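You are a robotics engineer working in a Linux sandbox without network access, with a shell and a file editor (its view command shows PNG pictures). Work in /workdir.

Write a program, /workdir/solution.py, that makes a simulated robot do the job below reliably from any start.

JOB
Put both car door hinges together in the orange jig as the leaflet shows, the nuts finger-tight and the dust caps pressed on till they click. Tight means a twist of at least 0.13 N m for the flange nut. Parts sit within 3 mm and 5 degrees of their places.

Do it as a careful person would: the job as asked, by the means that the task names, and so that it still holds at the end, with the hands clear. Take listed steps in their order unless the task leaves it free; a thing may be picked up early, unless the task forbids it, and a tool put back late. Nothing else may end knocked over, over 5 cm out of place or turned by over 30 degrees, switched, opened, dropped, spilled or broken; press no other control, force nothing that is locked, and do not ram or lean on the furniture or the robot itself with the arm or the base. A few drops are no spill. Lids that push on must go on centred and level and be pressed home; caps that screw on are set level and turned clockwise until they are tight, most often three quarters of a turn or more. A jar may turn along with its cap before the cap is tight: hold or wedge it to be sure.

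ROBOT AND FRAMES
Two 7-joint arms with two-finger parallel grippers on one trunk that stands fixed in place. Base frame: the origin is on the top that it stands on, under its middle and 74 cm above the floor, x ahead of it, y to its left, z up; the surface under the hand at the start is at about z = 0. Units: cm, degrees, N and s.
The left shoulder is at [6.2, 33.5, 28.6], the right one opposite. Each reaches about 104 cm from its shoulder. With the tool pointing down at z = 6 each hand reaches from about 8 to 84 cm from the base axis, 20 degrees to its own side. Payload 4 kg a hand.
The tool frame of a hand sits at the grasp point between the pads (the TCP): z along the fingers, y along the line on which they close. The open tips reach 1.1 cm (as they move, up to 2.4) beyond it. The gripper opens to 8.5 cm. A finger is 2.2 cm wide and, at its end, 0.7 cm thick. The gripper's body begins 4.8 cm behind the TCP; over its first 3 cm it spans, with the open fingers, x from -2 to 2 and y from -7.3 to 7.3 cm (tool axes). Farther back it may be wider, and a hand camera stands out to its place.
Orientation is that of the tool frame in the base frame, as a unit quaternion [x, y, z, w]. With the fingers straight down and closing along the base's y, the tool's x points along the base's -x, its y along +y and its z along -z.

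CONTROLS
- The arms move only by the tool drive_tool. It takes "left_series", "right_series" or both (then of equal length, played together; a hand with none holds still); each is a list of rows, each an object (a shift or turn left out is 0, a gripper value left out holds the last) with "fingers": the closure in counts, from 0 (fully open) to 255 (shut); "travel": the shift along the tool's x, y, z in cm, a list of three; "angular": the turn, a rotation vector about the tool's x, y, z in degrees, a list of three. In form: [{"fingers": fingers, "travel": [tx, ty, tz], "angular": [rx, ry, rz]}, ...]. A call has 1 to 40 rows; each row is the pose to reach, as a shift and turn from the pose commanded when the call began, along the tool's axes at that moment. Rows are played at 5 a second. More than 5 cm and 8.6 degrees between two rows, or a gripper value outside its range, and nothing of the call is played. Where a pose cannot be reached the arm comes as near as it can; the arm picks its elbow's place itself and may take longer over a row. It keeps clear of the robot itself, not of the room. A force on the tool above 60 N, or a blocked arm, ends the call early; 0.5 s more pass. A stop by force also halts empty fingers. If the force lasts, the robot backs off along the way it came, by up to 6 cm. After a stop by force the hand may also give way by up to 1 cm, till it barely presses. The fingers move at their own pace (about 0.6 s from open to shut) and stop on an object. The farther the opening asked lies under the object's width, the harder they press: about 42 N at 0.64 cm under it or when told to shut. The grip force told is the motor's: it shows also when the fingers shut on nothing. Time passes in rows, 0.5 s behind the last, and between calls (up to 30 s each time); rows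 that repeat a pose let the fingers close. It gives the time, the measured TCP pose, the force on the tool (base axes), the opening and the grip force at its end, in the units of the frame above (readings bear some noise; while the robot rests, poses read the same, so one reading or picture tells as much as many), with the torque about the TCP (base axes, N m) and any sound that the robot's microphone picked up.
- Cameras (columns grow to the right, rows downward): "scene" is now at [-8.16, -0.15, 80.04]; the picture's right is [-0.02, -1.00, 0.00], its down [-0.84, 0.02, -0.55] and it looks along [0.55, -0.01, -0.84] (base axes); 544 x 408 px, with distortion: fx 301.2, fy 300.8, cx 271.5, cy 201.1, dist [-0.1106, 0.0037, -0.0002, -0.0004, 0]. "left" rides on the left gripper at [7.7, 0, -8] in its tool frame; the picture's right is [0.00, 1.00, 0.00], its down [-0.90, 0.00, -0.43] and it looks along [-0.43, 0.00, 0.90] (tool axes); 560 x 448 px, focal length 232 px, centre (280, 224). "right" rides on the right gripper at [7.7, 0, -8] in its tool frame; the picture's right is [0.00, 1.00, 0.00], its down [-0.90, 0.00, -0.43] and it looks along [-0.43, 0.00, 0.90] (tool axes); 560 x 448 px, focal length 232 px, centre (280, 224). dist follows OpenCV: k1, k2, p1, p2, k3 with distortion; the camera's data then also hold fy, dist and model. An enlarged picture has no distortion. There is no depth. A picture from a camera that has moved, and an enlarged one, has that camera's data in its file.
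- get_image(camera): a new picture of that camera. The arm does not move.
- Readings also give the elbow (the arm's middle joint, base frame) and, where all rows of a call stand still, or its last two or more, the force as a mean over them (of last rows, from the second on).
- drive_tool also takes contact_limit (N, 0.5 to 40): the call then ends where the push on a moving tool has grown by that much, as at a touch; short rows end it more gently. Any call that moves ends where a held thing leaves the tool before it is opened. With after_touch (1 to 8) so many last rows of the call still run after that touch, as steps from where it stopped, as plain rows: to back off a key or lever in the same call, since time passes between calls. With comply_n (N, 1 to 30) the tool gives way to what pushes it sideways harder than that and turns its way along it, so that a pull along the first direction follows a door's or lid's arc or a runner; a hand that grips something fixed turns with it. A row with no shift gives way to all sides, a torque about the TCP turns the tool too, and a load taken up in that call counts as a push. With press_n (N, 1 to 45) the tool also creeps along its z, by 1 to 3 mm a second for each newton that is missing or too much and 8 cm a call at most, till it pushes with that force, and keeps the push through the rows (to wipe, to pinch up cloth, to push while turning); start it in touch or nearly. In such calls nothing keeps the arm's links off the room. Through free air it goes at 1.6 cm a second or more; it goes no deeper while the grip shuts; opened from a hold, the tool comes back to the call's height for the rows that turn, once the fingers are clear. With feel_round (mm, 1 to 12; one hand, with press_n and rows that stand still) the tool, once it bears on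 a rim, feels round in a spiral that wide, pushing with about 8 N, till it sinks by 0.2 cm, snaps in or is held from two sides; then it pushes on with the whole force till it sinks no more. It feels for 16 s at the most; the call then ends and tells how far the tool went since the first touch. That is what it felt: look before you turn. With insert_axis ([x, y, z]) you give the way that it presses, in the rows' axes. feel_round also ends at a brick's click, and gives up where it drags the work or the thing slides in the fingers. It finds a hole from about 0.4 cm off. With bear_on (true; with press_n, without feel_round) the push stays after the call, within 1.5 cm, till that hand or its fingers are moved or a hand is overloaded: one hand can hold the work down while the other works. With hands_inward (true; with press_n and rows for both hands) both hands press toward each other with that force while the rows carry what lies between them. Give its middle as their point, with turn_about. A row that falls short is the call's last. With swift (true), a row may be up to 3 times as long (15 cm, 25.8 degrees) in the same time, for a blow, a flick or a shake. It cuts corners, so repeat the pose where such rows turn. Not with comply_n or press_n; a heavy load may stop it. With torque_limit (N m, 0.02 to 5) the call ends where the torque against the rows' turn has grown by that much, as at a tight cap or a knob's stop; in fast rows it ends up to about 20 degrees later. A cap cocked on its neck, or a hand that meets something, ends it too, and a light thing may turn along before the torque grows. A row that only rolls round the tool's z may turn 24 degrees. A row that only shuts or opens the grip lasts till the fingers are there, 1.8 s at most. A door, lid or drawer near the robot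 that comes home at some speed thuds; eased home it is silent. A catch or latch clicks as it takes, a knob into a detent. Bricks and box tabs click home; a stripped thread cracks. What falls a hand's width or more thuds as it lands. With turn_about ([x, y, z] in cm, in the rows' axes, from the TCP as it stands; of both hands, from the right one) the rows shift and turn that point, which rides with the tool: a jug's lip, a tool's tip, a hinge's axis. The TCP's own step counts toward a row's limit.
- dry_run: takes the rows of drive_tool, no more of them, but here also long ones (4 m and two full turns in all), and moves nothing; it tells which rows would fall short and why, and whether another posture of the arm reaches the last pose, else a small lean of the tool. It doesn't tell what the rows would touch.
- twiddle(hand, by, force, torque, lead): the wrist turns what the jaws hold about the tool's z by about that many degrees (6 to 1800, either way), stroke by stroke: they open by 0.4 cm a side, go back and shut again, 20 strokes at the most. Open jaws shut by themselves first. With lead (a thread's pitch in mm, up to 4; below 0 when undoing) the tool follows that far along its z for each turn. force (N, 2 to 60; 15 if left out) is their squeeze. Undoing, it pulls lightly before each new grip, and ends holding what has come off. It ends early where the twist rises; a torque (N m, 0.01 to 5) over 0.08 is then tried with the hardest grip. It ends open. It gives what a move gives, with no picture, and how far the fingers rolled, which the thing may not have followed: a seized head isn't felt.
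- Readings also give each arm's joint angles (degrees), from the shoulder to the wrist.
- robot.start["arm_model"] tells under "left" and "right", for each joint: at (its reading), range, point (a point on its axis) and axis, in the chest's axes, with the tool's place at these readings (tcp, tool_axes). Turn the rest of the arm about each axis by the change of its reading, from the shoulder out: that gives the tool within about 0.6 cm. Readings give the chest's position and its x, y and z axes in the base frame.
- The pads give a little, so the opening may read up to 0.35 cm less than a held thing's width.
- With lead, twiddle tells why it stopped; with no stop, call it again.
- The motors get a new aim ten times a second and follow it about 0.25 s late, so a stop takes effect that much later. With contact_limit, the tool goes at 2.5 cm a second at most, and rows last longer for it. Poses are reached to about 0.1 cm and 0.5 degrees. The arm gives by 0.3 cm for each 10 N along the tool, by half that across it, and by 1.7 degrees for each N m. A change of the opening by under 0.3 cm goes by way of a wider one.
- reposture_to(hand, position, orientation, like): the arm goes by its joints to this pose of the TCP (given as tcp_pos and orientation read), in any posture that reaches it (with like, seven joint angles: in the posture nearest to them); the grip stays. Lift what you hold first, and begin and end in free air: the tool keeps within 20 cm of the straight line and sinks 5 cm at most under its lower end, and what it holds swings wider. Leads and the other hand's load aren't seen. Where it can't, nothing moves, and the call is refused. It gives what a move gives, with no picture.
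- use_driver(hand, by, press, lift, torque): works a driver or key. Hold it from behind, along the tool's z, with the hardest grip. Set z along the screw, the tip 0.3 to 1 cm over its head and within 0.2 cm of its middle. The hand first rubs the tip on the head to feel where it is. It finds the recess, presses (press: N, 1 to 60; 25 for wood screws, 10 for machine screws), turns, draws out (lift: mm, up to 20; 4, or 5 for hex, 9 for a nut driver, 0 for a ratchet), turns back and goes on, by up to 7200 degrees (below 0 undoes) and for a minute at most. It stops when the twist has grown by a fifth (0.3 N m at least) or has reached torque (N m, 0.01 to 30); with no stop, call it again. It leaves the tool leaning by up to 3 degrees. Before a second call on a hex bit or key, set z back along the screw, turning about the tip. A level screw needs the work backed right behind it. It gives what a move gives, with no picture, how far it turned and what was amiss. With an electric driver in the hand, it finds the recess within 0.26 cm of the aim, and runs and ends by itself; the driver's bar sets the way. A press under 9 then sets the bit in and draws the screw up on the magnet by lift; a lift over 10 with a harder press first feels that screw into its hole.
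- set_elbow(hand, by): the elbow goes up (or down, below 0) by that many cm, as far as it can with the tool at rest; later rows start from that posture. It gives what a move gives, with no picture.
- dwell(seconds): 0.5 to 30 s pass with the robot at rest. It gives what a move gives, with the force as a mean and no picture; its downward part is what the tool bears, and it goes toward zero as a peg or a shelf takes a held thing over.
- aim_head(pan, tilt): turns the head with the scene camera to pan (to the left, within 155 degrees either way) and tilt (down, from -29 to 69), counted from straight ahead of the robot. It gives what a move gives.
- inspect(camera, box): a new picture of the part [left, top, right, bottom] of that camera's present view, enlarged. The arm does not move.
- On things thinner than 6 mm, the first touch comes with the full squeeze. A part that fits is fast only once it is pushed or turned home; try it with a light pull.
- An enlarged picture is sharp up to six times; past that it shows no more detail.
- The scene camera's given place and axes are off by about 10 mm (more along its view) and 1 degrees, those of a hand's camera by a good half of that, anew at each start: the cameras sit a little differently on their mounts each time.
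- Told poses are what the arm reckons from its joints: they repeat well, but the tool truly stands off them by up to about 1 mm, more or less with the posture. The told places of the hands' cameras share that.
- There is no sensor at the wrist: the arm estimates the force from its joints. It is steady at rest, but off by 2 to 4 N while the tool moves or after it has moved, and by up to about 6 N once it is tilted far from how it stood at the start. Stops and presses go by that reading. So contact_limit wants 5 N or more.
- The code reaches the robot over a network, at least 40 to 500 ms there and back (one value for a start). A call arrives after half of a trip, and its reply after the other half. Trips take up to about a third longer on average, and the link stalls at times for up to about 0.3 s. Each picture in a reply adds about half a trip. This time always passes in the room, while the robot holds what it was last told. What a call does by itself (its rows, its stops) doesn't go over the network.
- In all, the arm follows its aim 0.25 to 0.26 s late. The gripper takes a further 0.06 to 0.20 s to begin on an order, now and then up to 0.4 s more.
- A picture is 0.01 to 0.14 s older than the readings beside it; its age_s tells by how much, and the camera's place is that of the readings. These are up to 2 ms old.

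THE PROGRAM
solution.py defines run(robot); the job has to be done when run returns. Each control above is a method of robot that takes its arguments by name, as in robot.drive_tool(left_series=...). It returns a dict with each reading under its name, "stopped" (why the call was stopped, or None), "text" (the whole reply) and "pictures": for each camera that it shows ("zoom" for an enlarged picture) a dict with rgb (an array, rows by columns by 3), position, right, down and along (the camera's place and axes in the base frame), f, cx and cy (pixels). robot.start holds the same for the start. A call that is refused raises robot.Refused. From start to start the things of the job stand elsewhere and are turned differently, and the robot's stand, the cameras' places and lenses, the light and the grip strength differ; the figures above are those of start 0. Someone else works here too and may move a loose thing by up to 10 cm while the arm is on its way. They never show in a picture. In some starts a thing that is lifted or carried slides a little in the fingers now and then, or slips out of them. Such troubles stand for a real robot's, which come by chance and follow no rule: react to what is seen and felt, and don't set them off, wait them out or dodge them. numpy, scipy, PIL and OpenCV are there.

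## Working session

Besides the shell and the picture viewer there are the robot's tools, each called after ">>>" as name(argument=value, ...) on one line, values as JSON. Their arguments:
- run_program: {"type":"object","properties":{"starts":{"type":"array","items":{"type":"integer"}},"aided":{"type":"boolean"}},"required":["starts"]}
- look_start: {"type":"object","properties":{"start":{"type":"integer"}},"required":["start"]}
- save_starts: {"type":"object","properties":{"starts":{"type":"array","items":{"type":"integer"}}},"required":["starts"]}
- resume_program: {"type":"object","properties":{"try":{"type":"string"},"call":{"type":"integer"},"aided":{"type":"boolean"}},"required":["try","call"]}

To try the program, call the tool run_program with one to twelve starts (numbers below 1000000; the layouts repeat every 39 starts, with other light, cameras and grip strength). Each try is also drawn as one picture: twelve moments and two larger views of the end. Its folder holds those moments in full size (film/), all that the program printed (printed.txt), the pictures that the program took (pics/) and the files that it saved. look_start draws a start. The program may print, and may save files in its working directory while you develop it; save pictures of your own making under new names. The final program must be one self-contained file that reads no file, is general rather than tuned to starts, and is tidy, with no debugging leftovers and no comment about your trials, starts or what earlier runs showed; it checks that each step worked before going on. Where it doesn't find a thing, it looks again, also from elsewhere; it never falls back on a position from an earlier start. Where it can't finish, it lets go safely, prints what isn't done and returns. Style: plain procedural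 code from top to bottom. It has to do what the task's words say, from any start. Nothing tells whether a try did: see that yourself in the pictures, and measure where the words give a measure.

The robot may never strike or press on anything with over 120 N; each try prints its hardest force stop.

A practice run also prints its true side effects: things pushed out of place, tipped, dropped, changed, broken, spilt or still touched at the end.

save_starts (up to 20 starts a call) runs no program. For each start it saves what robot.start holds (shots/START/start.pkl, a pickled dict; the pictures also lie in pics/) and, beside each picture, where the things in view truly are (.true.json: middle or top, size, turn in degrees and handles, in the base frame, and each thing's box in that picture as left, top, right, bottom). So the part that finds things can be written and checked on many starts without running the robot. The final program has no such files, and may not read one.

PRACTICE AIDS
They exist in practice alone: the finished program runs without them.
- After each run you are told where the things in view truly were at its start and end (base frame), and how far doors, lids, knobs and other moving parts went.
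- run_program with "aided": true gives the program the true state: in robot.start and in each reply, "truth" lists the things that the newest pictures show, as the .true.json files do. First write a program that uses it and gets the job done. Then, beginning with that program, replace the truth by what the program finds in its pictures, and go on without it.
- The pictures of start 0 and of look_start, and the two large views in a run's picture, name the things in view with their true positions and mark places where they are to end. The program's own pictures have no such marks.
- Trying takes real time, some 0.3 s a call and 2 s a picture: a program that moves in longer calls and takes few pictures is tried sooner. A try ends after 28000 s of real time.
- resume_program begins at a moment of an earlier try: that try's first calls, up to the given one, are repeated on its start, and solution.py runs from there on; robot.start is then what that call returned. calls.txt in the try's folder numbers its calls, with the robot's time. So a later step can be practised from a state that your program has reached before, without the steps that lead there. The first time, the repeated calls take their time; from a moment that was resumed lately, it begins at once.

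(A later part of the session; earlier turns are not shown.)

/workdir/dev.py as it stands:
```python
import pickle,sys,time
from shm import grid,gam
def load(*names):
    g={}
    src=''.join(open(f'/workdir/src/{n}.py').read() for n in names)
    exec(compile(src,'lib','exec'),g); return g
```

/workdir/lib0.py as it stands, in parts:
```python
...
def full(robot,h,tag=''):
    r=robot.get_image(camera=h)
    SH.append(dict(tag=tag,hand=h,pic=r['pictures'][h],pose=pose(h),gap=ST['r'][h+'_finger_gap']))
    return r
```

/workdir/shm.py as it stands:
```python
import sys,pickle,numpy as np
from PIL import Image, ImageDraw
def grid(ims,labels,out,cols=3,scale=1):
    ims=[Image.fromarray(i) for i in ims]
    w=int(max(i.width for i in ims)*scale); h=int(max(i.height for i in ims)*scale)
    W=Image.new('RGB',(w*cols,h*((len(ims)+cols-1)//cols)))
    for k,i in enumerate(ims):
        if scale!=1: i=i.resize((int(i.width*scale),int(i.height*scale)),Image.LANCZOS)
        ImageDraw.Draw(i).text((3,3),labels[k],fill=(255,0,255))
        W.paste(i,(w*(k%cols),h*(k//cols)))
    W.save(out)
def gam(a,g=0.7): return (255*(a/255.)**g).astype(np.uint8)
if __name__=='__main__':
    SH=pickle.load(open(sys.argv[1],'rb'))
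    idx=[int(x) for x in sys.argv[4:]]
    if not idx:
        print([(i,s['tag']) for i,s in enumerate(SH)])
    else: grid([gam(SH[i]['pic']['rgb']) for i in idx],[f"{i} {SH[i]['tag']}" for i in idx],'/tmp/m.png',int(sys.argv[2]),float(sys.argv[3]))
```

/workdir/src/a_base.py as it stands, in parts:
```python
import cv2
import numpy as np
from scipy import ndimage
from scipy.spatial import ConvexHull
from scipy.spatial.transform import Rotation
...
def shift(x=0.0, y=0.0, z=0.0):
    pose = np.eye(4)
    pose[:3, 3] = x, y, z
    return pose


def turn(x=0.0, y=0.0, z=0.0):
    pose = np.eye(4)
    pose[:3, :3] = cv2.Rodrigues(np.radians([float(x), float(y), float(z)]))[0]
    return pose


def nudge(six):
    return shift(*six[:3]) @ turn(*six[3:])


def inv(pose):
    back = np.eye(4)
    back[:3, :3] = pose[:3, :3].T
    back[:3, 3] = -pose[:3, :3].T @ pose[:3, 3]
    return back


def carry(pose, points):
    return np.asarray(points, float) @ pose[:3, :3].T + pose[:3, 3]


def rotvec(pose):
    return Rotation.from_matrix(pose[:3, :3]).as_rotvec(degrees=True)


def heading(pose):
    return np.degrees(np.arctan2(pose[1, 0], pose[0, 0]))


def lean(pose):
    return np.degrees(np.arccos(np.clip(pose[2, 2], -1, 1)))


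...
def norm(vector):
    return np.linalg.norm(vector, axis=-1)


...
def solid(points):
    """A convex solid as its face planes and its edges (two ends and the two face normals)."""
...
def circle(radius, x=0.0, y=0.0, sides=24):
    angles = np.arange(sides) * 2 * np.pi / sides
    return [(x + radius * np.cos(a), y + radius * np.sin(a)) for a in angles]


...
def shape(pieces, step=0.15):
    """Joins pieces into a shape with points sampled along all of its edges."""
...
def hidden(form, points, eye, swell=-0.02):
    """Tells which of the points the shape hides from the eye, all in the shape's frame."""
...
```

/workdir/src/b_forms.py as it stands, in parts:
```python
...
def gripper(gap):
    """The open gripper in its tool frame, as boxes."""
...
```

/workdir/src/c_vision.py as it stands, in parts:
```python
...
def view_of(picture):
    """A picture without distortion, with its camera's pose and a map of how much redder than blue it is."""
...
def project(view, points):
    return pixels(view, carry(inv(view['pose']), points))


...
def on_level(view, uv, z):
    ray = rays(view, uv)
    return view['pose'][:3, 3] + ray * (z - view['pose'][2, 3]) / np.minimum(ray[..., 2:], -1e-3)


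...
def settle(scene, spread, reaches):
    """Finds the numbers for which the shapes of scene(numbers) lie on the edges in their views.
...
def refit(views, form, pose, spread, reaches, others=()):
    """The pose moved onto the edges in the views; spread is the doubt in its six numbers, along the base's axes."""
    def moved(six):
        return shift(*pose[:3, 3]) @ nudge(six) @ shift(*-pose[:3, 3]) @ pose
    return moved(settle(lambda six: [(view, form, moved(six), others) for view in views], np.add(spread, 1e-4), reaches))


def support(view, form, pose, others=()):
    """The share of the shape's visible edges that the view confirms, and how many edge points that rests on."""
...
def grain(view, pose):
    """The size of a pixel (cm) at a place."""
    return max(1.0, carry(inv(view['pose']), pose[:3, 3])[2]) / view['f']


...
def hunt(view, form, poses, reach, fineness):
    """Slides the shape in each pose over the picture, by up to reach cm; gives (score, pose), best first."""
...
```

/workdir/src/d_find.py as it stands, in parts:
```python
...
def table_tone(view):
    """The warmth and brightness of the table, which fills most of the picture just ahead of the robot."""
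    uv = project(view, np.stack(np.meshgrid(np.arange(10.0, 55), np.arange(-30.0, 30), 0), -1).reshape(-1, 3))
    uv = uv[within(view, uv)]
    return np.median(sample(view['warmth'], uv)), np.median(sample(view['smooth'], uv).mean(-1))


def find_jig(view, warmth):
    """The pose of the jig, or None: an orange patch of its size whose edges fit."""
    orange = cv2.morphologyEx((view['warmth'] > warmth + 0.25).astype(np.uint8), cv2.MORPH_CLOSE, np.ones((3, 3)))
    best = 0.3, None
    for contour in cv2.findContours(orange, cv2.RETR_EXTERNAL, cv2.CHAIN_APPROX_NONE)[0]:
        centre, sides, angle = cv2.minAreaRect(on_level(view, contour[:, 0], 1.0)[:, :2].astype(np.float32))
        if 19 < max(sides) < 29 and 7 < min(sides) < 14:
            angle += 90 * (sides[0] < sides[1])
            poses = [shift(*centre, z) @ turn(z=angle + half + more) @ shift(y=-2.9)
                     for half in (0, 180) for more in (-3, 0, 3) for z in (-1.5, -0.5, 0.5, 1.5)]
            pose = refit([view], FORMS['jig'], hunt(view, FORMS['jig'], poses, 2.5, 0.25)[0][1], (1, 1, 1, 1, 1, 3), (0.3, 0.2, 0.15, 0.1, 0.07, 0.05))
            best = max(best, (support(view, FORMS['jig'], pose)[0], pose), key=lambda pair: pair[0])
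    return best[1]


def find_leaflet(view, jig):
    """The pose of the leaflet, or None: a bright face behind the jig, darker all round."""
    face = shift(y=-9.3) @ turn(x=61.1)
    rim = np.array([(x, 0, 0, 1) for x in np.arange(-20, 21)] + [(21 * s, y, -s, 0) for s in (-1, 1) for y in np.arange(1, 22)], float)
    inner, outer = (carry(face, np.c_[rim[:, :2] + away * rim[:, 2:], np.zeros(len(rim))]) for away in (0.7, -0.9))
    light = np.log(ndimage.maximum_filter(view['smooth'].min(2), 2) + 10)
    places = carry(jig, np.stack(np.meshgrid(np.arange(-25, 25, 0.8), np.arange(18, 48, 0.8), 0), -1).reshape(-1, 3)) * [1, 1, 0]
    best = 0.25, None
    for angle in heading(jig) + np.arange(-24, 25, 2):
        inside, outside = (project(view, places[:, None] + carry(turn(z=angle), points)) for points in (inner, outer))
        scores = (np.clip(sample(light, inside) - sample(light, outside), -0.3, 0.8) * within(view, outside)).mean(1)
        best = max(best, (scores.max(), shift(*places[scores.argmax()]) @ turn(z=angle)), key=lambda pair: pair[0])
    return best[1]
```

View /tmp/m.png

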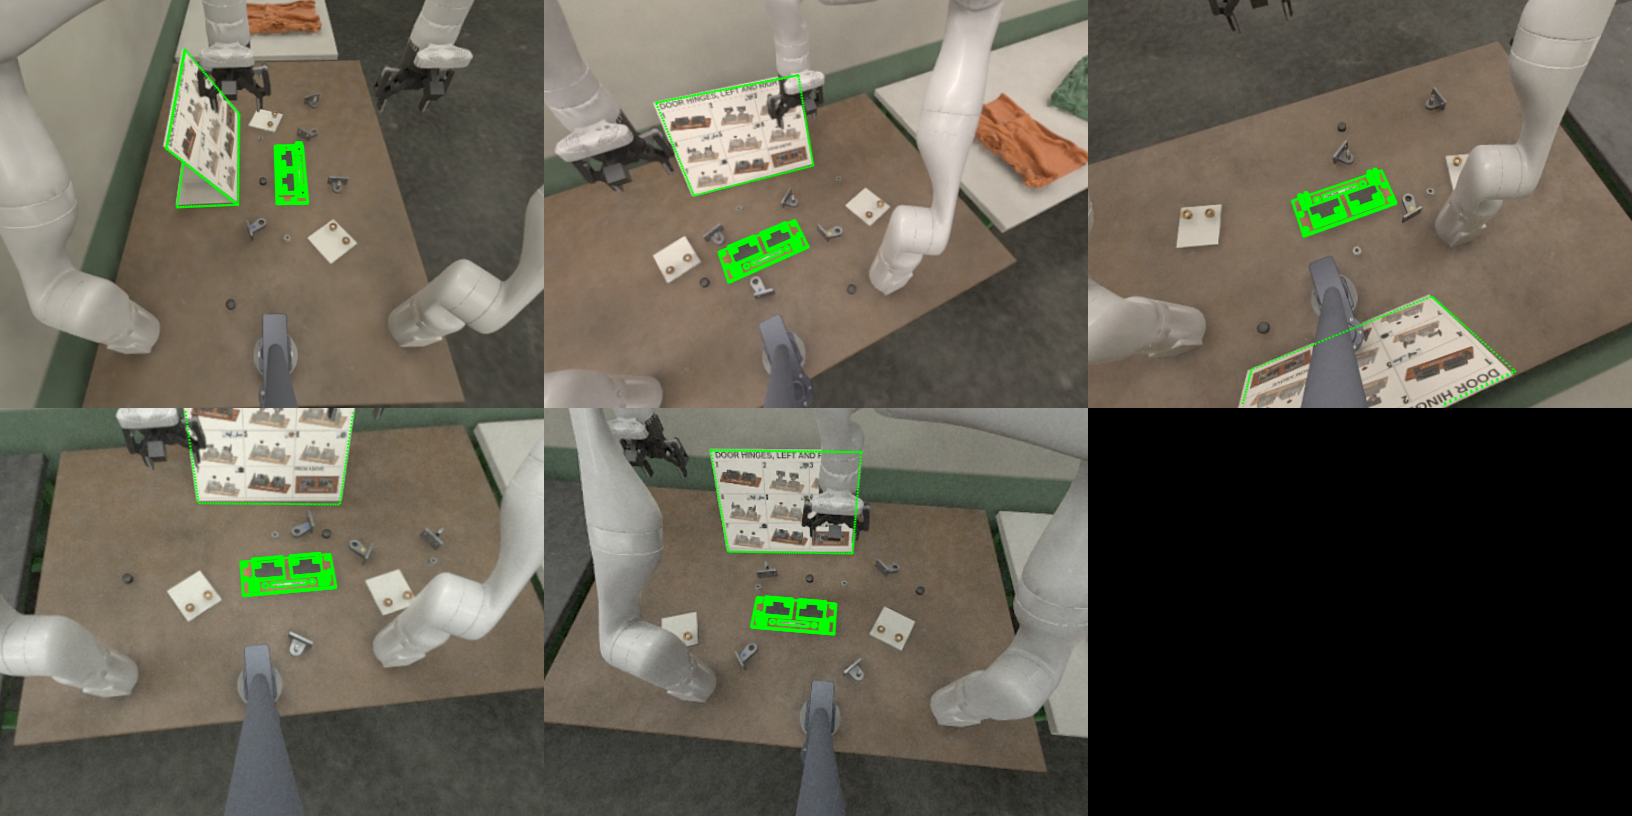

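```bash
cd /workdir && cat > col.py <<'E'
from dev import *
globals().update(load('a_base','b_forms','c_vision','d_find'))
ims=[]
for s in (9,10,26,38):
    S=pickle.load(open(f'shots/{s}/start.pkl','rb')); v=view_of(S['pictures']['scene']); w=table_tone(v)[0]
    im=gam(v['rgb']).copy(); im[v['warmth']>w+0.25]=(255,0,255); ims.append(im)
grid(ims,['']*4,'/tmp/m.png',2,1.3)
E
python3 col.py
```

```text
(no output)
```

View /tmp/m.png

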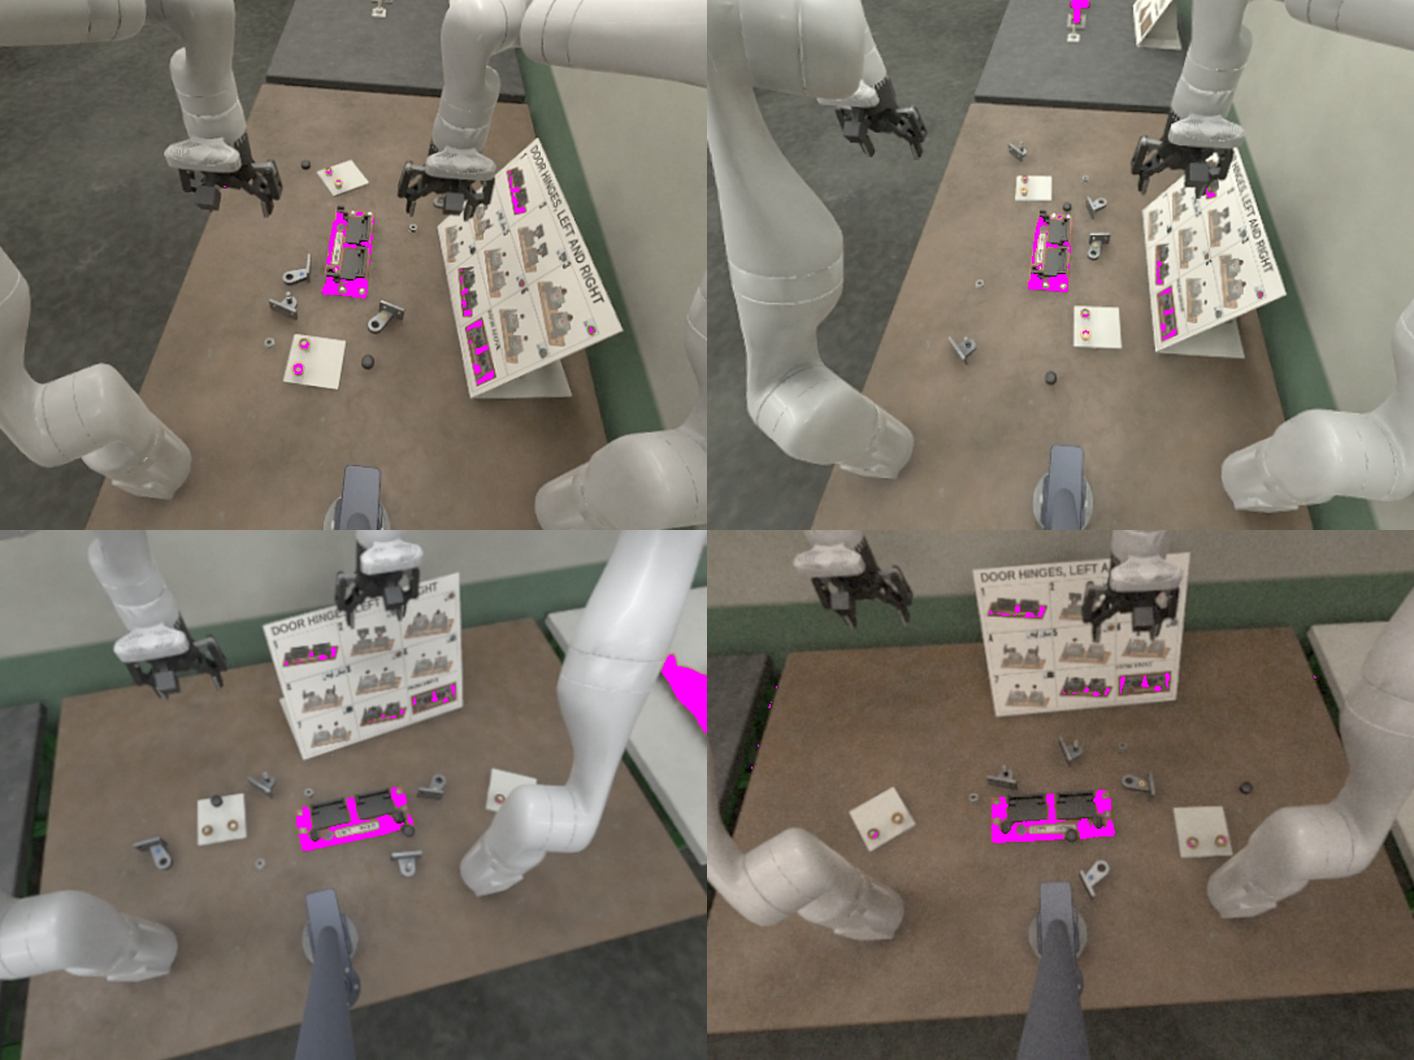

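```bash
cd /workdir && python3 - <<'E'
s=open('src/d_find.py').read()
a=s.index('def find_jig'); b=s.index('def find_leaflet')
s=s[:a]+'''def find_jig(view, warmth):
    """The pose of the jig, or None: an orange patch of about its size, within reach, whose edges fit."""
    wide = int(4.5 / grain(view, shift(*on_level(view, view['centre'], 0)))) | 1
    orange = (cv2.GaussianBlur(view['warmth'], (0, 0), 0.7) > warmth + 0.2).astype(np.uint8)
    orange = cv2.morphologyEx(orange, cv2.MORPH_CLOSE, np.ones((wide, wide)))
    best = 0.33, None
    for contour in cv2.findContours(orange, cv2.RETR_EXTERNAL, cv2.CHAIN_APPROX_NONE)[0]:
        centre, sides, angle = cv2.minAreaRect(on_level(view, contour[:, 0], 1.0)[:, :2].astype(np.float32))
        if 18 < max(sides) < 34 and 6 < min(sides) < 18 and norm(centre) < 90:
            angle += 90 * (sides[0] < sides[1])
            poses = [shift(*centre) @ turn(z=angle + half + more) @ shift(y=-2.9) for half in (0, 180) for more in range(-12, 13, 3)]
            pose = hunt(view, FORMS['jig'], poses, 5, 0.35)[0][1]
            poses = [shift(z=z) @ pose @ turn(z=more) for z in (-1.5, -0.5, 0.5, 1.5) for more in (-1.5, 0, 1.5)]
            pose = hunt(view, FORMS['jig'], poses, 2, 0.15)[0][1]
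            pose = refit([view], FORMS['jig'], pose, (1, 1, 1, 1, 1, 2), (0.2, 0.15, 0.1, 0.07, 0.05))
            best = max(best, (support(view, FORMS['jig'], pose)[0], pose), key=lambda pair: pair[0])
    return best[1]


'''+s[b:]
open('src/d_find.py','w').write(s)
E
python3 t_jig.py | cut -c1-150 | awk 'NR==1||NR==7||NR==10||NR==11||NR==27||NR==35||NR==39||/no jig/||/None/'; python3 -c "
import pickle,numpy as np
J=pickle.load(open('/workdir/jigs.pkl','rb')); print(len(J),{s:round(np.degrees(np.arctan2(j[1,0],j[0,0]))) for s,j in J.items()})"
```

```text
0 [ 0.45 70.9 ] [ 55.1 -10.8  -0.3] [ 54.8 -10.7] -0.3 0.5 sup 0.54 | leaf (array([63.6, 19.2]), 2) ([64.6, 21.0], 2.0) 1.7s
6 [ 0.43 74.84] [ 25.7 -10.    1. ] [ 26.2 -10.2] 90.8 0.5 sup 0.56 | leaf (array([-14.4,   0.3]), 93) [] 1.6s
9 [ 0.38 80.33] [54.5 10.8  0.5] [54.9 10.9] -179.7 0.3 sup 0.60 | leaf (array([ 44.8, -24.7]), -172) ([45.2, -25.8], -173.0) 1.4s
10 [ 0.34 97.1 ] [52.4  9.9  2. ] [54.  10.1] -179.9 0.7 sup 0.59 | leaf (array([ 47.8, -27.1]), -178) ([50.3, -27.4], -179.0) 1.2s
26 [ 0.3  74.54] [18.  -9.3 -0.8] [17.7 -9.2] -90.7 0.3 sup 0.52 | leaf (array([ 49.1, -20.6]), -83) ([52.9, -21.3], -81.0) 1.2s
34 [ 0.32 74.7 ] [ 57.8 -10.8   0.4] [ 58.1 -10.8] -0.5 0.3 sup 0.48 | leaf (array([64.6, 24. ]), 1) ([61.4, 25.2], 3.0) 1.1s
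38 [ 0.49 61.75] [21.9 -0.3  0.1] [21.9 -0.3] -89.1 0.2 sup 0.50 | leaf (array([60.9, -9.1]), -87) ([59.7, -8.9], -87.0) 1.5s
39 {0: 0, 1: -89, 2: -91, 3: -90, 4: -88, 5: -90, 6: 91, 7: -90, 8: -90, 9: -180, 10: -180, 11: -91, 12: -90, 13: -90, 14: -90, 15: -90, 16: -91, 17: -89, 18: -89, 19: -91, 20: -90, 21: -89, 22: -90, 23: -90, 24: -90, 25: -90, 26: -91, 27: -91, 28: -90, 29: -91, 30: -90, 31: -90, 32: -90, 33: -90, 34: -1, 35: -90, 36: -90, 37: -91, 38: -89}
```

```bash
cd /workdir && sed -i 's/^import cv2$/from functools import lru_cache\n\nimport cv2/' src/a_base.py && cat > src/e_arm.py <<'E'


# ---------------------------------------------------------------- what the arms can reach, and how clear they stay

HANDS = dict(left=1, right=-1)
UPPER_ARM, FOREARM, WRIST = 42.1, 31.45, 30.95
DOWN = turn(x=180)
CAMERA = np.array([7.7, 0, -8])
BERTH = dict(leaflet=1.2, post=0.6, base=1.0)


def shoulder(hand):
    return np.array([6.0, 33.0 * HANDS[hand], 28.6])


def posture(hand, poses):
    """The seven joint angles that reach each tool pose with the elbow up, all counted the same way round."""
    out = poses[:, :3, 3] - WRIST * poses[:, :3, 2] - shoulder(hand)
    azimuth = np.arctan2(out[:, 1], out[:, 0])
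    bend = np.arccos(np.clip((norm(out) ** 2 - UPPER_ARM ** 2 - FOREARM ** 2) / (2 * UPPER_ARM * FOREARM), -1, 1))
    pitch = np.arctan2(norm(out[:, :2]), out[:, 2]) - np.arctan2(FOREARM * np.sin(bend), UPPER_ARM + FOREARM * np.cos(bend))
    rest = Rotation.from_euler('ZY', np.c_[azimuth, pitch + bend]).inv().as_matrix() @ (poses[:, :3, :3] * [-1, -1, 1])
    return np.degrees(np.c_[azimuth, pitch, 0 * bend, bend, np.arctan2(rest[:, 1, 2], rest[:, 0, 2]),
                            np.arccos(np.clip(rest[:, 2, 2], -1, 1)), np.arctan2(rest[:, 2, 1], -rest[:, 2, 0])])


def strain(hand, poses):
    """How near the joints come to their ends at each pose: 0 when at ease, infinite when out of reach."""
    angles = posture(hand, poses)
    spare = np.minimum(angles - [-125, -45, -1, 18, -120, 12, -162], [125, 110, 1, 141, 120, 111, 162] - angles)
    return np.where(spare.min(1) < 0, np.inf, (np.maximum(0, 1 - spare / [50, 20, 0.1, 12, 60, 15, 60]) ** 2).sum(1))


def columns(things):
    """Each solid of the things together with the space beneath it, as its bounds and its planes."""
    found = []
    for thing in things:
        if thing.get('built') is not thing['pose']:
            berth, thing['built'], thing['columns'] = BERTH.get(thing['kind'], 0), thing['pose'], []
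            for corners in FORMS[thing['kind']]['corners']:
                corners = carry(thing['pose'], corners)
                corners = np.r_[corners, corners * [1, 1, 0] - [0, 0, 50]]
                planes = np.unique(ConvexHull(corners).equations.round(4), axis=0) - [0, 0, 0, berth]
                thing['columns'].append((corners.min(0) - berth, corners.max(0) + berth, planes))
        found += thing['columns']
    return found


@lru_cache(None)
def hand_balls(gap):
    """The gripper and the wrist as balls (x, y, z, radius) in the tool frame."""
    housing, body, *fingers = gripper(gap)
    tips = shape(fingers[0:2] + fingers[3:5], 0.35)['points']
    rest = shape([housing, body, fingers[2], fingers[5]], 1.2)['points']
    return np.r_[np.c_[tips, np.zeros(len(tips))], np.c_[rest, np.full(len(rest), 0.2)], [(0, 0, z, 4.8) for z in range(-17, -34, -4)]]


def room(hand, poses, balls, things, most=1.0):
    """For each tool pose, how far the balls and the forearm stay from the things and the table (at most this much)."""
    azimuth, pitch = np.radians(posture(hand, poses)[:, :2]).T
    elbow = shoulder(hand) + UPPER_ARM * np.c_[np.sin(pitch) * np.cos(azimuth), np.sin(pitch) * np.sin(azimuth), np.cos(pitch)]
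    wrist = poses[:, :3, 3] - WRIST * poses[:, :3, 2]
    points = np.concatenate([balls[:, :3] @ poses[:, :3, :3].transpose(0, 2, 1) + poses[:, None, :3, 3],
                             np.linspace(wrist, elbow, 7, axis=1)], axis=1).reshape(-1, 3)
    radii = np.tile(np.r_[balls[:, 3], np.full(7, 6.0)], len(poses))
    gaps = np.minimum(points[:, 2] - radii, most)
    lows, highs = points.T - radii - most, points.T + radii + most
    span = lows.min(1), highs.max(1)
    for low, high, planes in columns(things):
        if (low < span[1]).all() and (high > span[0]).all():
            near = np.flatnonzero((lows[2] < high[2]) & (lows[0] < high[0]) & (highs[0] > low[0]) & (lows[1] < high[1]) & (highs[1] > low[1]))
            gaps[near] = np.minimum(gaps[near], (points[near] @ planes[:, :3].T + planes[:, 3]).max(1) - radii[near])
    return gaps.reshape(len(poses), -1).min(1)


def polar(hand, pose):
    """A tool pose as the arm sees it: the wrist's azimuth and distance, the TCP's height, the tool's tilt (two) and roll."""
    out = pose[:3, 3] - WRIST * pose[:3, 2] - shoulder(hand)
    azimuth = np.degrees(np.arctan2(out[1], out[0]))
    seen = turn(z=-azimuth) @ pose
    tilt = np.array([seen[1, 2], -seen[0, 2]]) * (180 - lean(seen)) / (norm(seen[:2, 2]) + 1e-9)
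    return np.array([azimuth, norm(out[:2]), pose[2, 3], *tilt, heading(DOWN @ turn(*-tilt) @ seen)])


def from_polar(hand, six):
    pose = shift(*shoulder(hand)) @ turn(z=six[0]) @ shift(six[1]) @ turn(*six[3:5]) @ DOWN @ turn(z=six[5]) @ shift(z=WRIST)
    pose[2, 3] = six[2]
    return pose


def effort(hand, start, goal):
    """About how many seconds the way between two tool poses takes."""
    change = polar(hand, goal) - polar(hand, start)
    return max(norm(goal[:3, 3] - start[:3, 3]) / 20, norm([change[0] - change[5], *change[3:5]]) / 40)


def route(hand, start, goal, balls, things):
    """The lowest clear way from one tool pose up, across and down to another, or None."""
    ends = np.array([polar(hand, start), polar(hand, goal)])
    count = int(5.5 * effort(hand, start, goal)) + 2
    for height in (0, 9, 11, 13, 16, 20, 25, 31, 37):
        ends[:, 2] = np.maximum(ends[:, 2], height)
        across = np.array([from_polar(hand, six) for six in np.linspace(*ends, count)])
        between = np.array([from_polar(hand, six) for six in np.linspace(*ends, 2 * count)])
        if room(hand, between, balls, things, 1.3).min() > 1.2:
            return [*across, goal]
    return None


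# ---------------------------------------------------------------- moving

def command(cell, control, **arguments):
    """Calls a control of the robot and keeps its readings."""
    cell['told'] = getattr(cell['robot'], control)(**arguments)
    return cell['told']


def reading(cell, hand, name):
    return cell['told'][f'{hand}_{name}']


def tool(cell, hand):
    pose = shift(*reading(cell, hand, 'tcp_pos'))
    pose[:3, :3] = Rotation.from_quat(reading(cell, hand, 'orientation')).as_matrix()
    return pose


def counts(gap):
    return int(round(np.interp(gap, [0, 0.76, 1.12, 1.8, 3.2, 4.52, 5.84, 7.24, 8.5], [255, 230, 220, 200, 160, 120, 80, 40, 0])))


def row(base, pose):
    change = inv(base) @ pose
    return dict(travel=change[:3, 3].round(4).tolist(), angular=rotvec(change).round(3).tolist())


def steps_along(start, poses, step, swing):
    """Poses from start through the given ones, no more than step cm and swing degrees apart."""
    steps = []
    for pose in poses:
        move, spin = pose[:3, 3] - start[:3, 3], rotvec(inv(start) @ pose)
        count = int(np.ceil(max(norm(move) / step, norm(spin) / swing) - 0.02))
        steps += [shift(*move * k / count) @ start @ turn(*spin * k / count) for k in range(1, count + 1)]
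        start = pose
    return steps


def glide(cell, hand, poses, step=4.7, swing=8.2, gap=None, rest=2, **options):
    """Moves the tool through the poses and tells why it stopped early, or None."""
    base = tool(cell, hand)
    steps = steps_along(base, poses, step, swing) + [poses[-1]] * rest
    fingers = {} if gap is None else dict(fingers=counts(gap))
    while steps:
        rows = [row(base, pose) | fingers for pose in steps[:40]]
        rows = rows[:next((k for k, one in enumerate(rows) if norm(one['angular']) > 170), 40)]
        if command(cell, 'drive_tool', **{hand + '_series': rows}, **options)['stopped']:
            return cell['told']['stopped']
        base, steps = steps[len(rows) - 1], steps[len(rows):]
    return None


def move(cell, hand, poses, **options):
    """Like glide, but the tool has to get there."""
    stop = glide(cell, hand, poses, **options)
    miss = inv(poses[-1]) @ tool(cell, hand)
    if stop or norm(miss[:3, 3]) > 1.0 or norm(rotvec(miss)) > 3:
        raise RuntimeError(stop or f'the {hand} arm fell short')


def grip(cell, hand, gap):
    command(cell, 'drive_tool', **{hand + '_series': [dict(fingers=counts(gap))]})
    return reading(cell, hand, 'finger_gap')


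def in_reach(cell, hand, poses):
    """Asks the robot whether the arm, from its present posture, follows these poses."""
    keep = np.unique(np.linspace(0, len(poses) - 1, 38).round().astype(int))
    try:
        reply = cell['robot'].dry_run(**{hand + '_series': [row(tool(cell, hand), poses[k]) for k in keep]})
    except cell['robot'].Refused:
        return False
    return 'fall short' not in reply['text']


def parked(hand):
    return from_polar(hand, [0, 28, 62, 0, -45, 0])


def park(cell, hand):
    """Puts an arm high up on its own side, with the elbow up and the joints mid-range."""
    like = posture(hand, parked(hand)[None])[0] * np.where(np.arange(7) % 2, 1, HANDS[hand]) * [-1, 1, 1, 1, 1, 1, 1]
    way = route(hand, tool(cell, hand), parked(hand), hand_balls(8.5), cell['things']) if 'jig' in cell else None
    if way and in_reach(cell, hand, way):
        glide(cell, hand, way, rest=0)
    elif tool(cell, hand)[2, 3] < 42:
        glide(cell, hand, [shift(z=42 - tool(cell, hand)[2, 3]) @ tool(cell, hand)], rest=0)
    if np.abs(reading(cell, hand, 'joint angles') - like).max() > 30 and tool(cell, hand)[2, 3] > 33:
        try:
            command(cell, 'reposture_to', hand=hand, position=parked(hand)[:3, 3].tolist(), like=like.tolist(),
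                    orientation=Rotation.from_matrix(parked(hand)[:3, :3]).as_quat().tolist())
        except cell['robot'].Refused:
            glide(cell, hand, [parked(hand)], rest=0)
    if cell.get('working') == hand:
        cell['working'] = None


def take_turn(cell, hand):
    """One arm works at a time; the other is parked."""
    if cell.get('working') not in (hand, None):
        park(cell, cell['working'])
    cell['working'] = hand


# ---------------------------------------------------------------- looking

def link(start, end, radius):
    """A stout rod between two points."""
    side = np.linalg.svd([np.subtract(end, start)])[2][1:]
    return solid([point + np.array(offset) @ side for point in (start, end) for offset in circle(radius, sides=8)])


def robot_covers(cell):
    """The robot's own parts as they stand, for telling what they hide in a picture."""
    covers = [(FORMS[thing['kind']], thing['pose'], 0.8) for thing in cell['things'] if thing['kind'] in ('post', 'base')]
    for hand in HANDS:
        pose, elbow = tool(cell, hand), np.array(reading(cell, hand, 'elbow'), float)
        wrist, palm = carry(pose, [(0, 0, -WRIST), (0, 0, -15)])
        covers += [(shape(gripper(reading(cell, hand, 'finger_gap')), 9), pose, 0.12),
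                   (shape([link(shoulder(hand), elbow, 6.5), link(elbow, wrist, 6), link(wrist, palm, 5)], 99), np.eye(4), 0)]
    return covers


def snap(cell, hand, point, span):
    """A view from the hand's camera, enlarged to about span cm round the point."""
    camera = tool(cell, hand) @ cell['mount'][hand] @ cell['trim'][hand]
    local = carry(inv(camera), point)
    half = np.array([1, 0.8]) * np.clip(116 * span / local[2], 50, 280)
    middle = np.clip([280, 224] + 232 * local[:2] / local[2], half, [560, 448] - half)
    corners = np.r_[np.ceil(middle - half), np.floor(middle + half)].astype(int).tolist()
    view = view_of(cell['robot'].inspect(camera=hand, box=corners)['pictures']['zoom'])
    return view | dict(hand=hand, told=view['pose'], pose=view['pose'] @ cell['trim'][hand], covers=robot_covers(cell))


def look_at(cell, point, distance, span, hands=tuple(HANDS), like=None, shun=()):
    """Brings a hand's camera to about that distance over the point and gives its view.

    like is a tool pose that the hand should be near; shun are camera places that have been tried already."""
    sight = carry(turn(y=-12), (0, 0, 1))
    tilts = [np.eye(4)] + [turn(*carry(turn(z=way), (tilt, 0, 0))) for tilt in (15, 30, 45) for way in range(0, 360, 45)]
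    first = 0 if like is None else heading(like)
    poses = np.array([tilt @ turn(z=first + roll) @ DOWN for tilt in tilts for roll in range(0, 360, 30)])
    eyes = point - distance * poses[:, :3, :3] @ sight
    poses[:, :3, 3] = eyes - poses[:, :3, :3] @ CAMERA
    slant = np.degrees(np.arccos((eyes[:, 2] - point[2]) / distance))
    options = []
    for hand in hands:
        costs = 3 * strain(hand, poses) + (slant / 16) ** 2 + 8 * (1 + poses[:, 2, 2]) + 2 * (hand != cell['working'])
        for eye in shun:
            costs += 12 * np.maximum(0, 1 - norm(eyes - eye) / (0.55 * distance))
        options += [(costs[k] + 0.5 * effort(hand, tool(cell, hand) if like is None else like, poses[k]), hand, k)
                    for k in np.flatnonzero(np.isfinite(costs))]
    tall = [thing for thing in cell['things'] if thing['kind'] in BERTH]
    tries = 0
    for _, hand, k in sorted(options):
        if any(hidden(FORMS[thing['kind']], carry(inv(thing['pose']), [point]), carry(inv(thing['pose']), eyes[k]), 1.0)[0] for thing in tall) \
                or room(hand, poses[k:k + 1], hand_balls(8.5), cell['things'], 2)[0] < 1.5:
            continue
        take_turn(cell, hand)
        way = route(hand, tool(cell, hand), poses[k], hand_balls(8.5), cell['things'])
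        if way and in_reach(cell, hand, way):
            move(cell, hand, way, gap=8.5, rest=3)
            return snap(cell, hand, point, span)
        tries += 1
        if tries == 3:
            park(cell, hand)
        if tries == 8:
            break
    return None
E
cat > src/f_setup.py <<'E'


# ---------------------------------------------------------------- getting ready

def set_up(robot):
    """Parks the arms and finds the jig and the leaflet from the head."""
    cell = dict(robot=robot, told=robot.start, working=None, mount={}, trim={}, tone={},
                things=[dict(kind='post', pose=np.eye(4))] + [dict(kind='base', pose=shift(*shoulder(hand)[:2])) for hand in HANDS])
    for hand in HANDS:
        cell['mount'][hand] = inv(tool(cell, hand)) @ view_of(robot.start['pictures'][hand])['pose']
        cell['trim'][hand] = np.eye(4)
    for hand in sorted(HANDS, key=lambda hand: -HANDS[hand] * tool(cell, hand)[1, 3]):
        park(cell, hand)
    for pan, tilt in ((0, 62), (0, 48), (40, 60), (-40, 60)):
        command(cell, 'aim_head', pan=pan, tilt=tilt)
        view = view_of(robot.get_image(camera='scene')['pictures']['scene'])
        jig = find_jig(view, table_tone(view)[0])
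        if jig is not None:
            break
    else:
        raise RuntimeError('the jig was not found')
    jig = shift(*on_level(view, project(view, jig[:3, 3]), 0)) @ turn(z=heading(jig))
    leaflet = find_leaflet(view, jig)
    if leaflet is None:
        behind = carry(jig, (0, 33, 0))
        command(cell, 'aim_head', pan=float(np.clip(np.degrees(np.arctan2(behind[1], behind[0])), -150, 150)), tilt=58)
        leaflet = find_leaflet(view_of(robot.get_image(camera='scene')['pictures']['scene']), jig)
    if cell['told']['head pan, tilt'][0] ** 2 > 4:
        command(cell, 'aim_head', pan=0, tilt=62)
    cell['jig'] = dict(kind='jig', pose=jig)
    cell['things'] += [cell['jig']] + ([] if leaflet is None else [dict(kind='leaflet', pose=leaflet)])
    return cell


def calibrate(cell, hand):
    """Looks at the jig from three sides, to learn both where it is and how the camera sits on this hand."""
    views, fits = [], []
    for distance, roll in ((42, 0), (26, 75), (26, -75), (30, 0), (36, 110), (36, -110)):
        middle = carry(cell['jig']['pose'], (0, 2.9, 1))
        like = shift(*middle + [0, 0, distance]) @ turn(z=polar(hand, shift(*middle) @ DOWN)[0] + roll) @ DOWN
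        view = look_at(cell, middle, distance, distance + 6, [hand], like, [view['pose'][:3, 3] for view in views])
        if view is None:
            continue
        if hand not in cell['tone']:
            cell['tone'][hand] = table_tone(view)
        fit = find_jig(view, cell['tone'][hand][0])
        if fit is not None:
            views, fits = views + [view], fits + [fit]
        if len(views) == 3:
            break
    else:
        raise RuntimeError(f'the {hand} camera did not get three views of the jig')
    rough = cell['jig']['pose']

    def placed(numbers):
        return nudge(numbers[:6]), rough @ shift(*numbers[6:8]) @ turn(z=numbers[8])

    def misses(numbers):
        trim, jig = placed(numbers)
        marks = FORMS['jig']['points'][::40]
        return np.concatenate([project(view | dict(pose=view['told'] @ trim), carry(jig, marks)) - project(view, carry(fit, marks))
                               for view, fit in zip(views, fits)]).ravel()

    def scene(numbers):
        trim, jig = placed(first + numbers)
        return [(view | dict(pose=view['told'] @ trim), FORMS['jig'], jig, ()) for view in views]

    first = least_squares(lambda numbers: np.r_[misses(numbers), numbers[:6]], np.zeros(9), loss='soft_l1').x
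    cell['trim'][hand], cell['jig']['pose'] = placed(first + settle(scene, np.full(9, 0.3), (0.1, 0.06, 0.04, 0.03)))
    return [view | dict(pose=view['told'] @ cell['trim'][hand]) for view in views]
E
sed -i 's/^from scipy.spatial import ConvexHull$/from scipy.optimize import least_squares\nfrom scipy.spatial import ConvexHull/' src/a_base.py
cat > build.py <<'E'
import sys
names=sys.argv[1:]
open('/workdir/solution.py','w').write(''.join(open(f'/workdir/src/{n}.py').read() for n in names))
E
cat > src/x_collect.py <<'E'


import pickle, time
def run(robot):
    T0=time.time(); OUT=[]; TR={}
    class R:
        start=robot.start; Refused=robot.Refused
        def __getattr__(s,n):
            def f(**k):
                t=time.time(); r=getattr(robot,n)(**k)
                if 'truth' in r and n in('inspect','get_image'): TR['last']=r['truth']
                if n=='dry_run':
                    if 'fall short' in r['text']: print('   dry',r['text'][:250])
                elif 'left_tcp_pos' in r:
                    h=k.get('hand') or ('left' if 'left_series' in k else 'right')
                    print(f"{time.time()-T0:5.0f} {r['clock']:6.1f} {n[:9]} {h[0]} {len(k.get(h+'_series',[]))}",r[h+'_tcp_pos'],[round(x) for x in r[h+'_joint angles']],[round(x) for x in r[h+'_elbow']],r['stopped'] or '','SHORT' if 'out of reach' in r['text'] else '')
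                return r
            return f
    def keep(v,tag):
        if v is None: print('NO VIEW',tag); return
        OUT.append(dict(tag=tag,truth=TR['last'],view={k:v[k] for k in('rgb','pose','told','f','centre','hand')},told={k:x for k,x in cell['told'].items() if k not in('pictures','truth','text')}))
        for t in TR['last']:
            if t['name'] not in('leaflet',) and all(norm(np.subtract(t['centre'],u['centre']))>1 for u in ALL): ALL.append(t)
    ALL=[]
    try:
        cell=set_up(R())
        print('jig',cell['jig']['pose'][:3,3],heading(cell['jig']['pose']))
        J0=cell['jig']['pose']
        for hand in HANDS:
            vs=calibrate(cell,hand); j=cell['jig']['pose']
            print(hand,'trim',cell['trim'][hand][:3,3].round(3),rotvec(cell['trim'][hand]).round(2),'jig',j[:2,3].round(3),round(heading(j),2),[round(support(v,FORMS['jig'],j)[0],2) for v in vs],cell['tone'][hand])
            for v in vs: keep(v,'cal')
            TR['last']=[]
            pts=[carry(j,(x,y,0)) for x in(-34,0,34) for y in(-11,14)]
            for p in sorted(pts,key=lambda p:p[0]):
                mine=(p[1]*HANDS[hand]>4) or (abs(p[1])<=4 and hand=='right')
                if mine: keep(look_at(cell,p,45,52,[hand]),'survey')
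        for t in sorted(ALL,key=lambda t:t['centre'][1]):
            if t['name']!='flanged bush': keep(look_at(cell,np.array(t['centre']),23,20),t['name'])
    finally:
        pickle.dump(dict(views=OUT,things=[{k:t[k] for k in('kind','pose')} for t in cell['things']],tone=cell['tone'],trim=cell['trim'],mount=cell['mount'],all=ALL),open('col.pkl','wb'))
E
python3 build.py a_base b_forms c_vision d_find e_arm f_setup x_collect && cat > /tmp/t.py <<'E'
from dev import *
globals().update(load('a_base','b_forms','c_vision','d_find','e_arm'))
for h in HANDS:
    p=parked(h); print(p.round(2),posture(h,p[None]).round(),polar(h,p).round(2))
S=pickle.load(open('shots/20/start.pkl','rb')); cell=dict(told=S,things=[])
print(posture('left',tool(cell,'left')[None]).round(),S['left_joint angles'],polar('left',tool(cell,'left')).round())
g=shift(30,5,3)@turn(z=30)@turn(y=20)@DOWN; print(np.abs(from_polar('left',polar('left',g))-g).max(), len(hand_balls(8.5)))
things=[dict(kind='post',pose=np.eye(4)),dict(kind='jig',pose=shift(25,0)@turn(z=-90)),dict(kind='leaflet',pose=shift(60,0)@turn(z=-90))]
t=time.time(); w=route('left',parked('left'),shift(z=10)@g,hand_balls(8.5),things); print(time.time()-t,len(w),len(steps_along(parked('left'),w,4.7,8.2)))
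t=time.time(); robot_covers(cell); print(time.time()-t)
E
cp /tmp/t.py t.py; python3 t.py
```

```text
[[ 0.71 -0.    0.71 55.88]
 [ 0.   -1.   -0.   33.  ]
 [ 0.71  0.   -0.71 62.  ]
 [ 0.    0.    0.    1.  ]] [[ 0. -1.  0. 66. -0. 70.  0.]] [  0.  28.  62.  -0. -45.   0.]
[[  0.71  -0.     0.71  55.88]
 [  0.    -1.    -0.   -33.  ]
 [  0.71   0.    -0.71  62.  ]
 [  0.     0.     0.     1.  ]] [[ 0. -1.  0. 66. -0. 70.  0.]] [  0.  28.  62.  -0. -45.   0.]
[[-39.  12.   0.  85.   0.  83. 141.]] [33.2, 11.9, -7.3, 85.0, 1.5, 83.2, 139.5] [-39.  40.  35.   0.  -0. 141.]
2.570590851291854e-08 527
0.014864683151245117 20 18
0.01787114143371582
```

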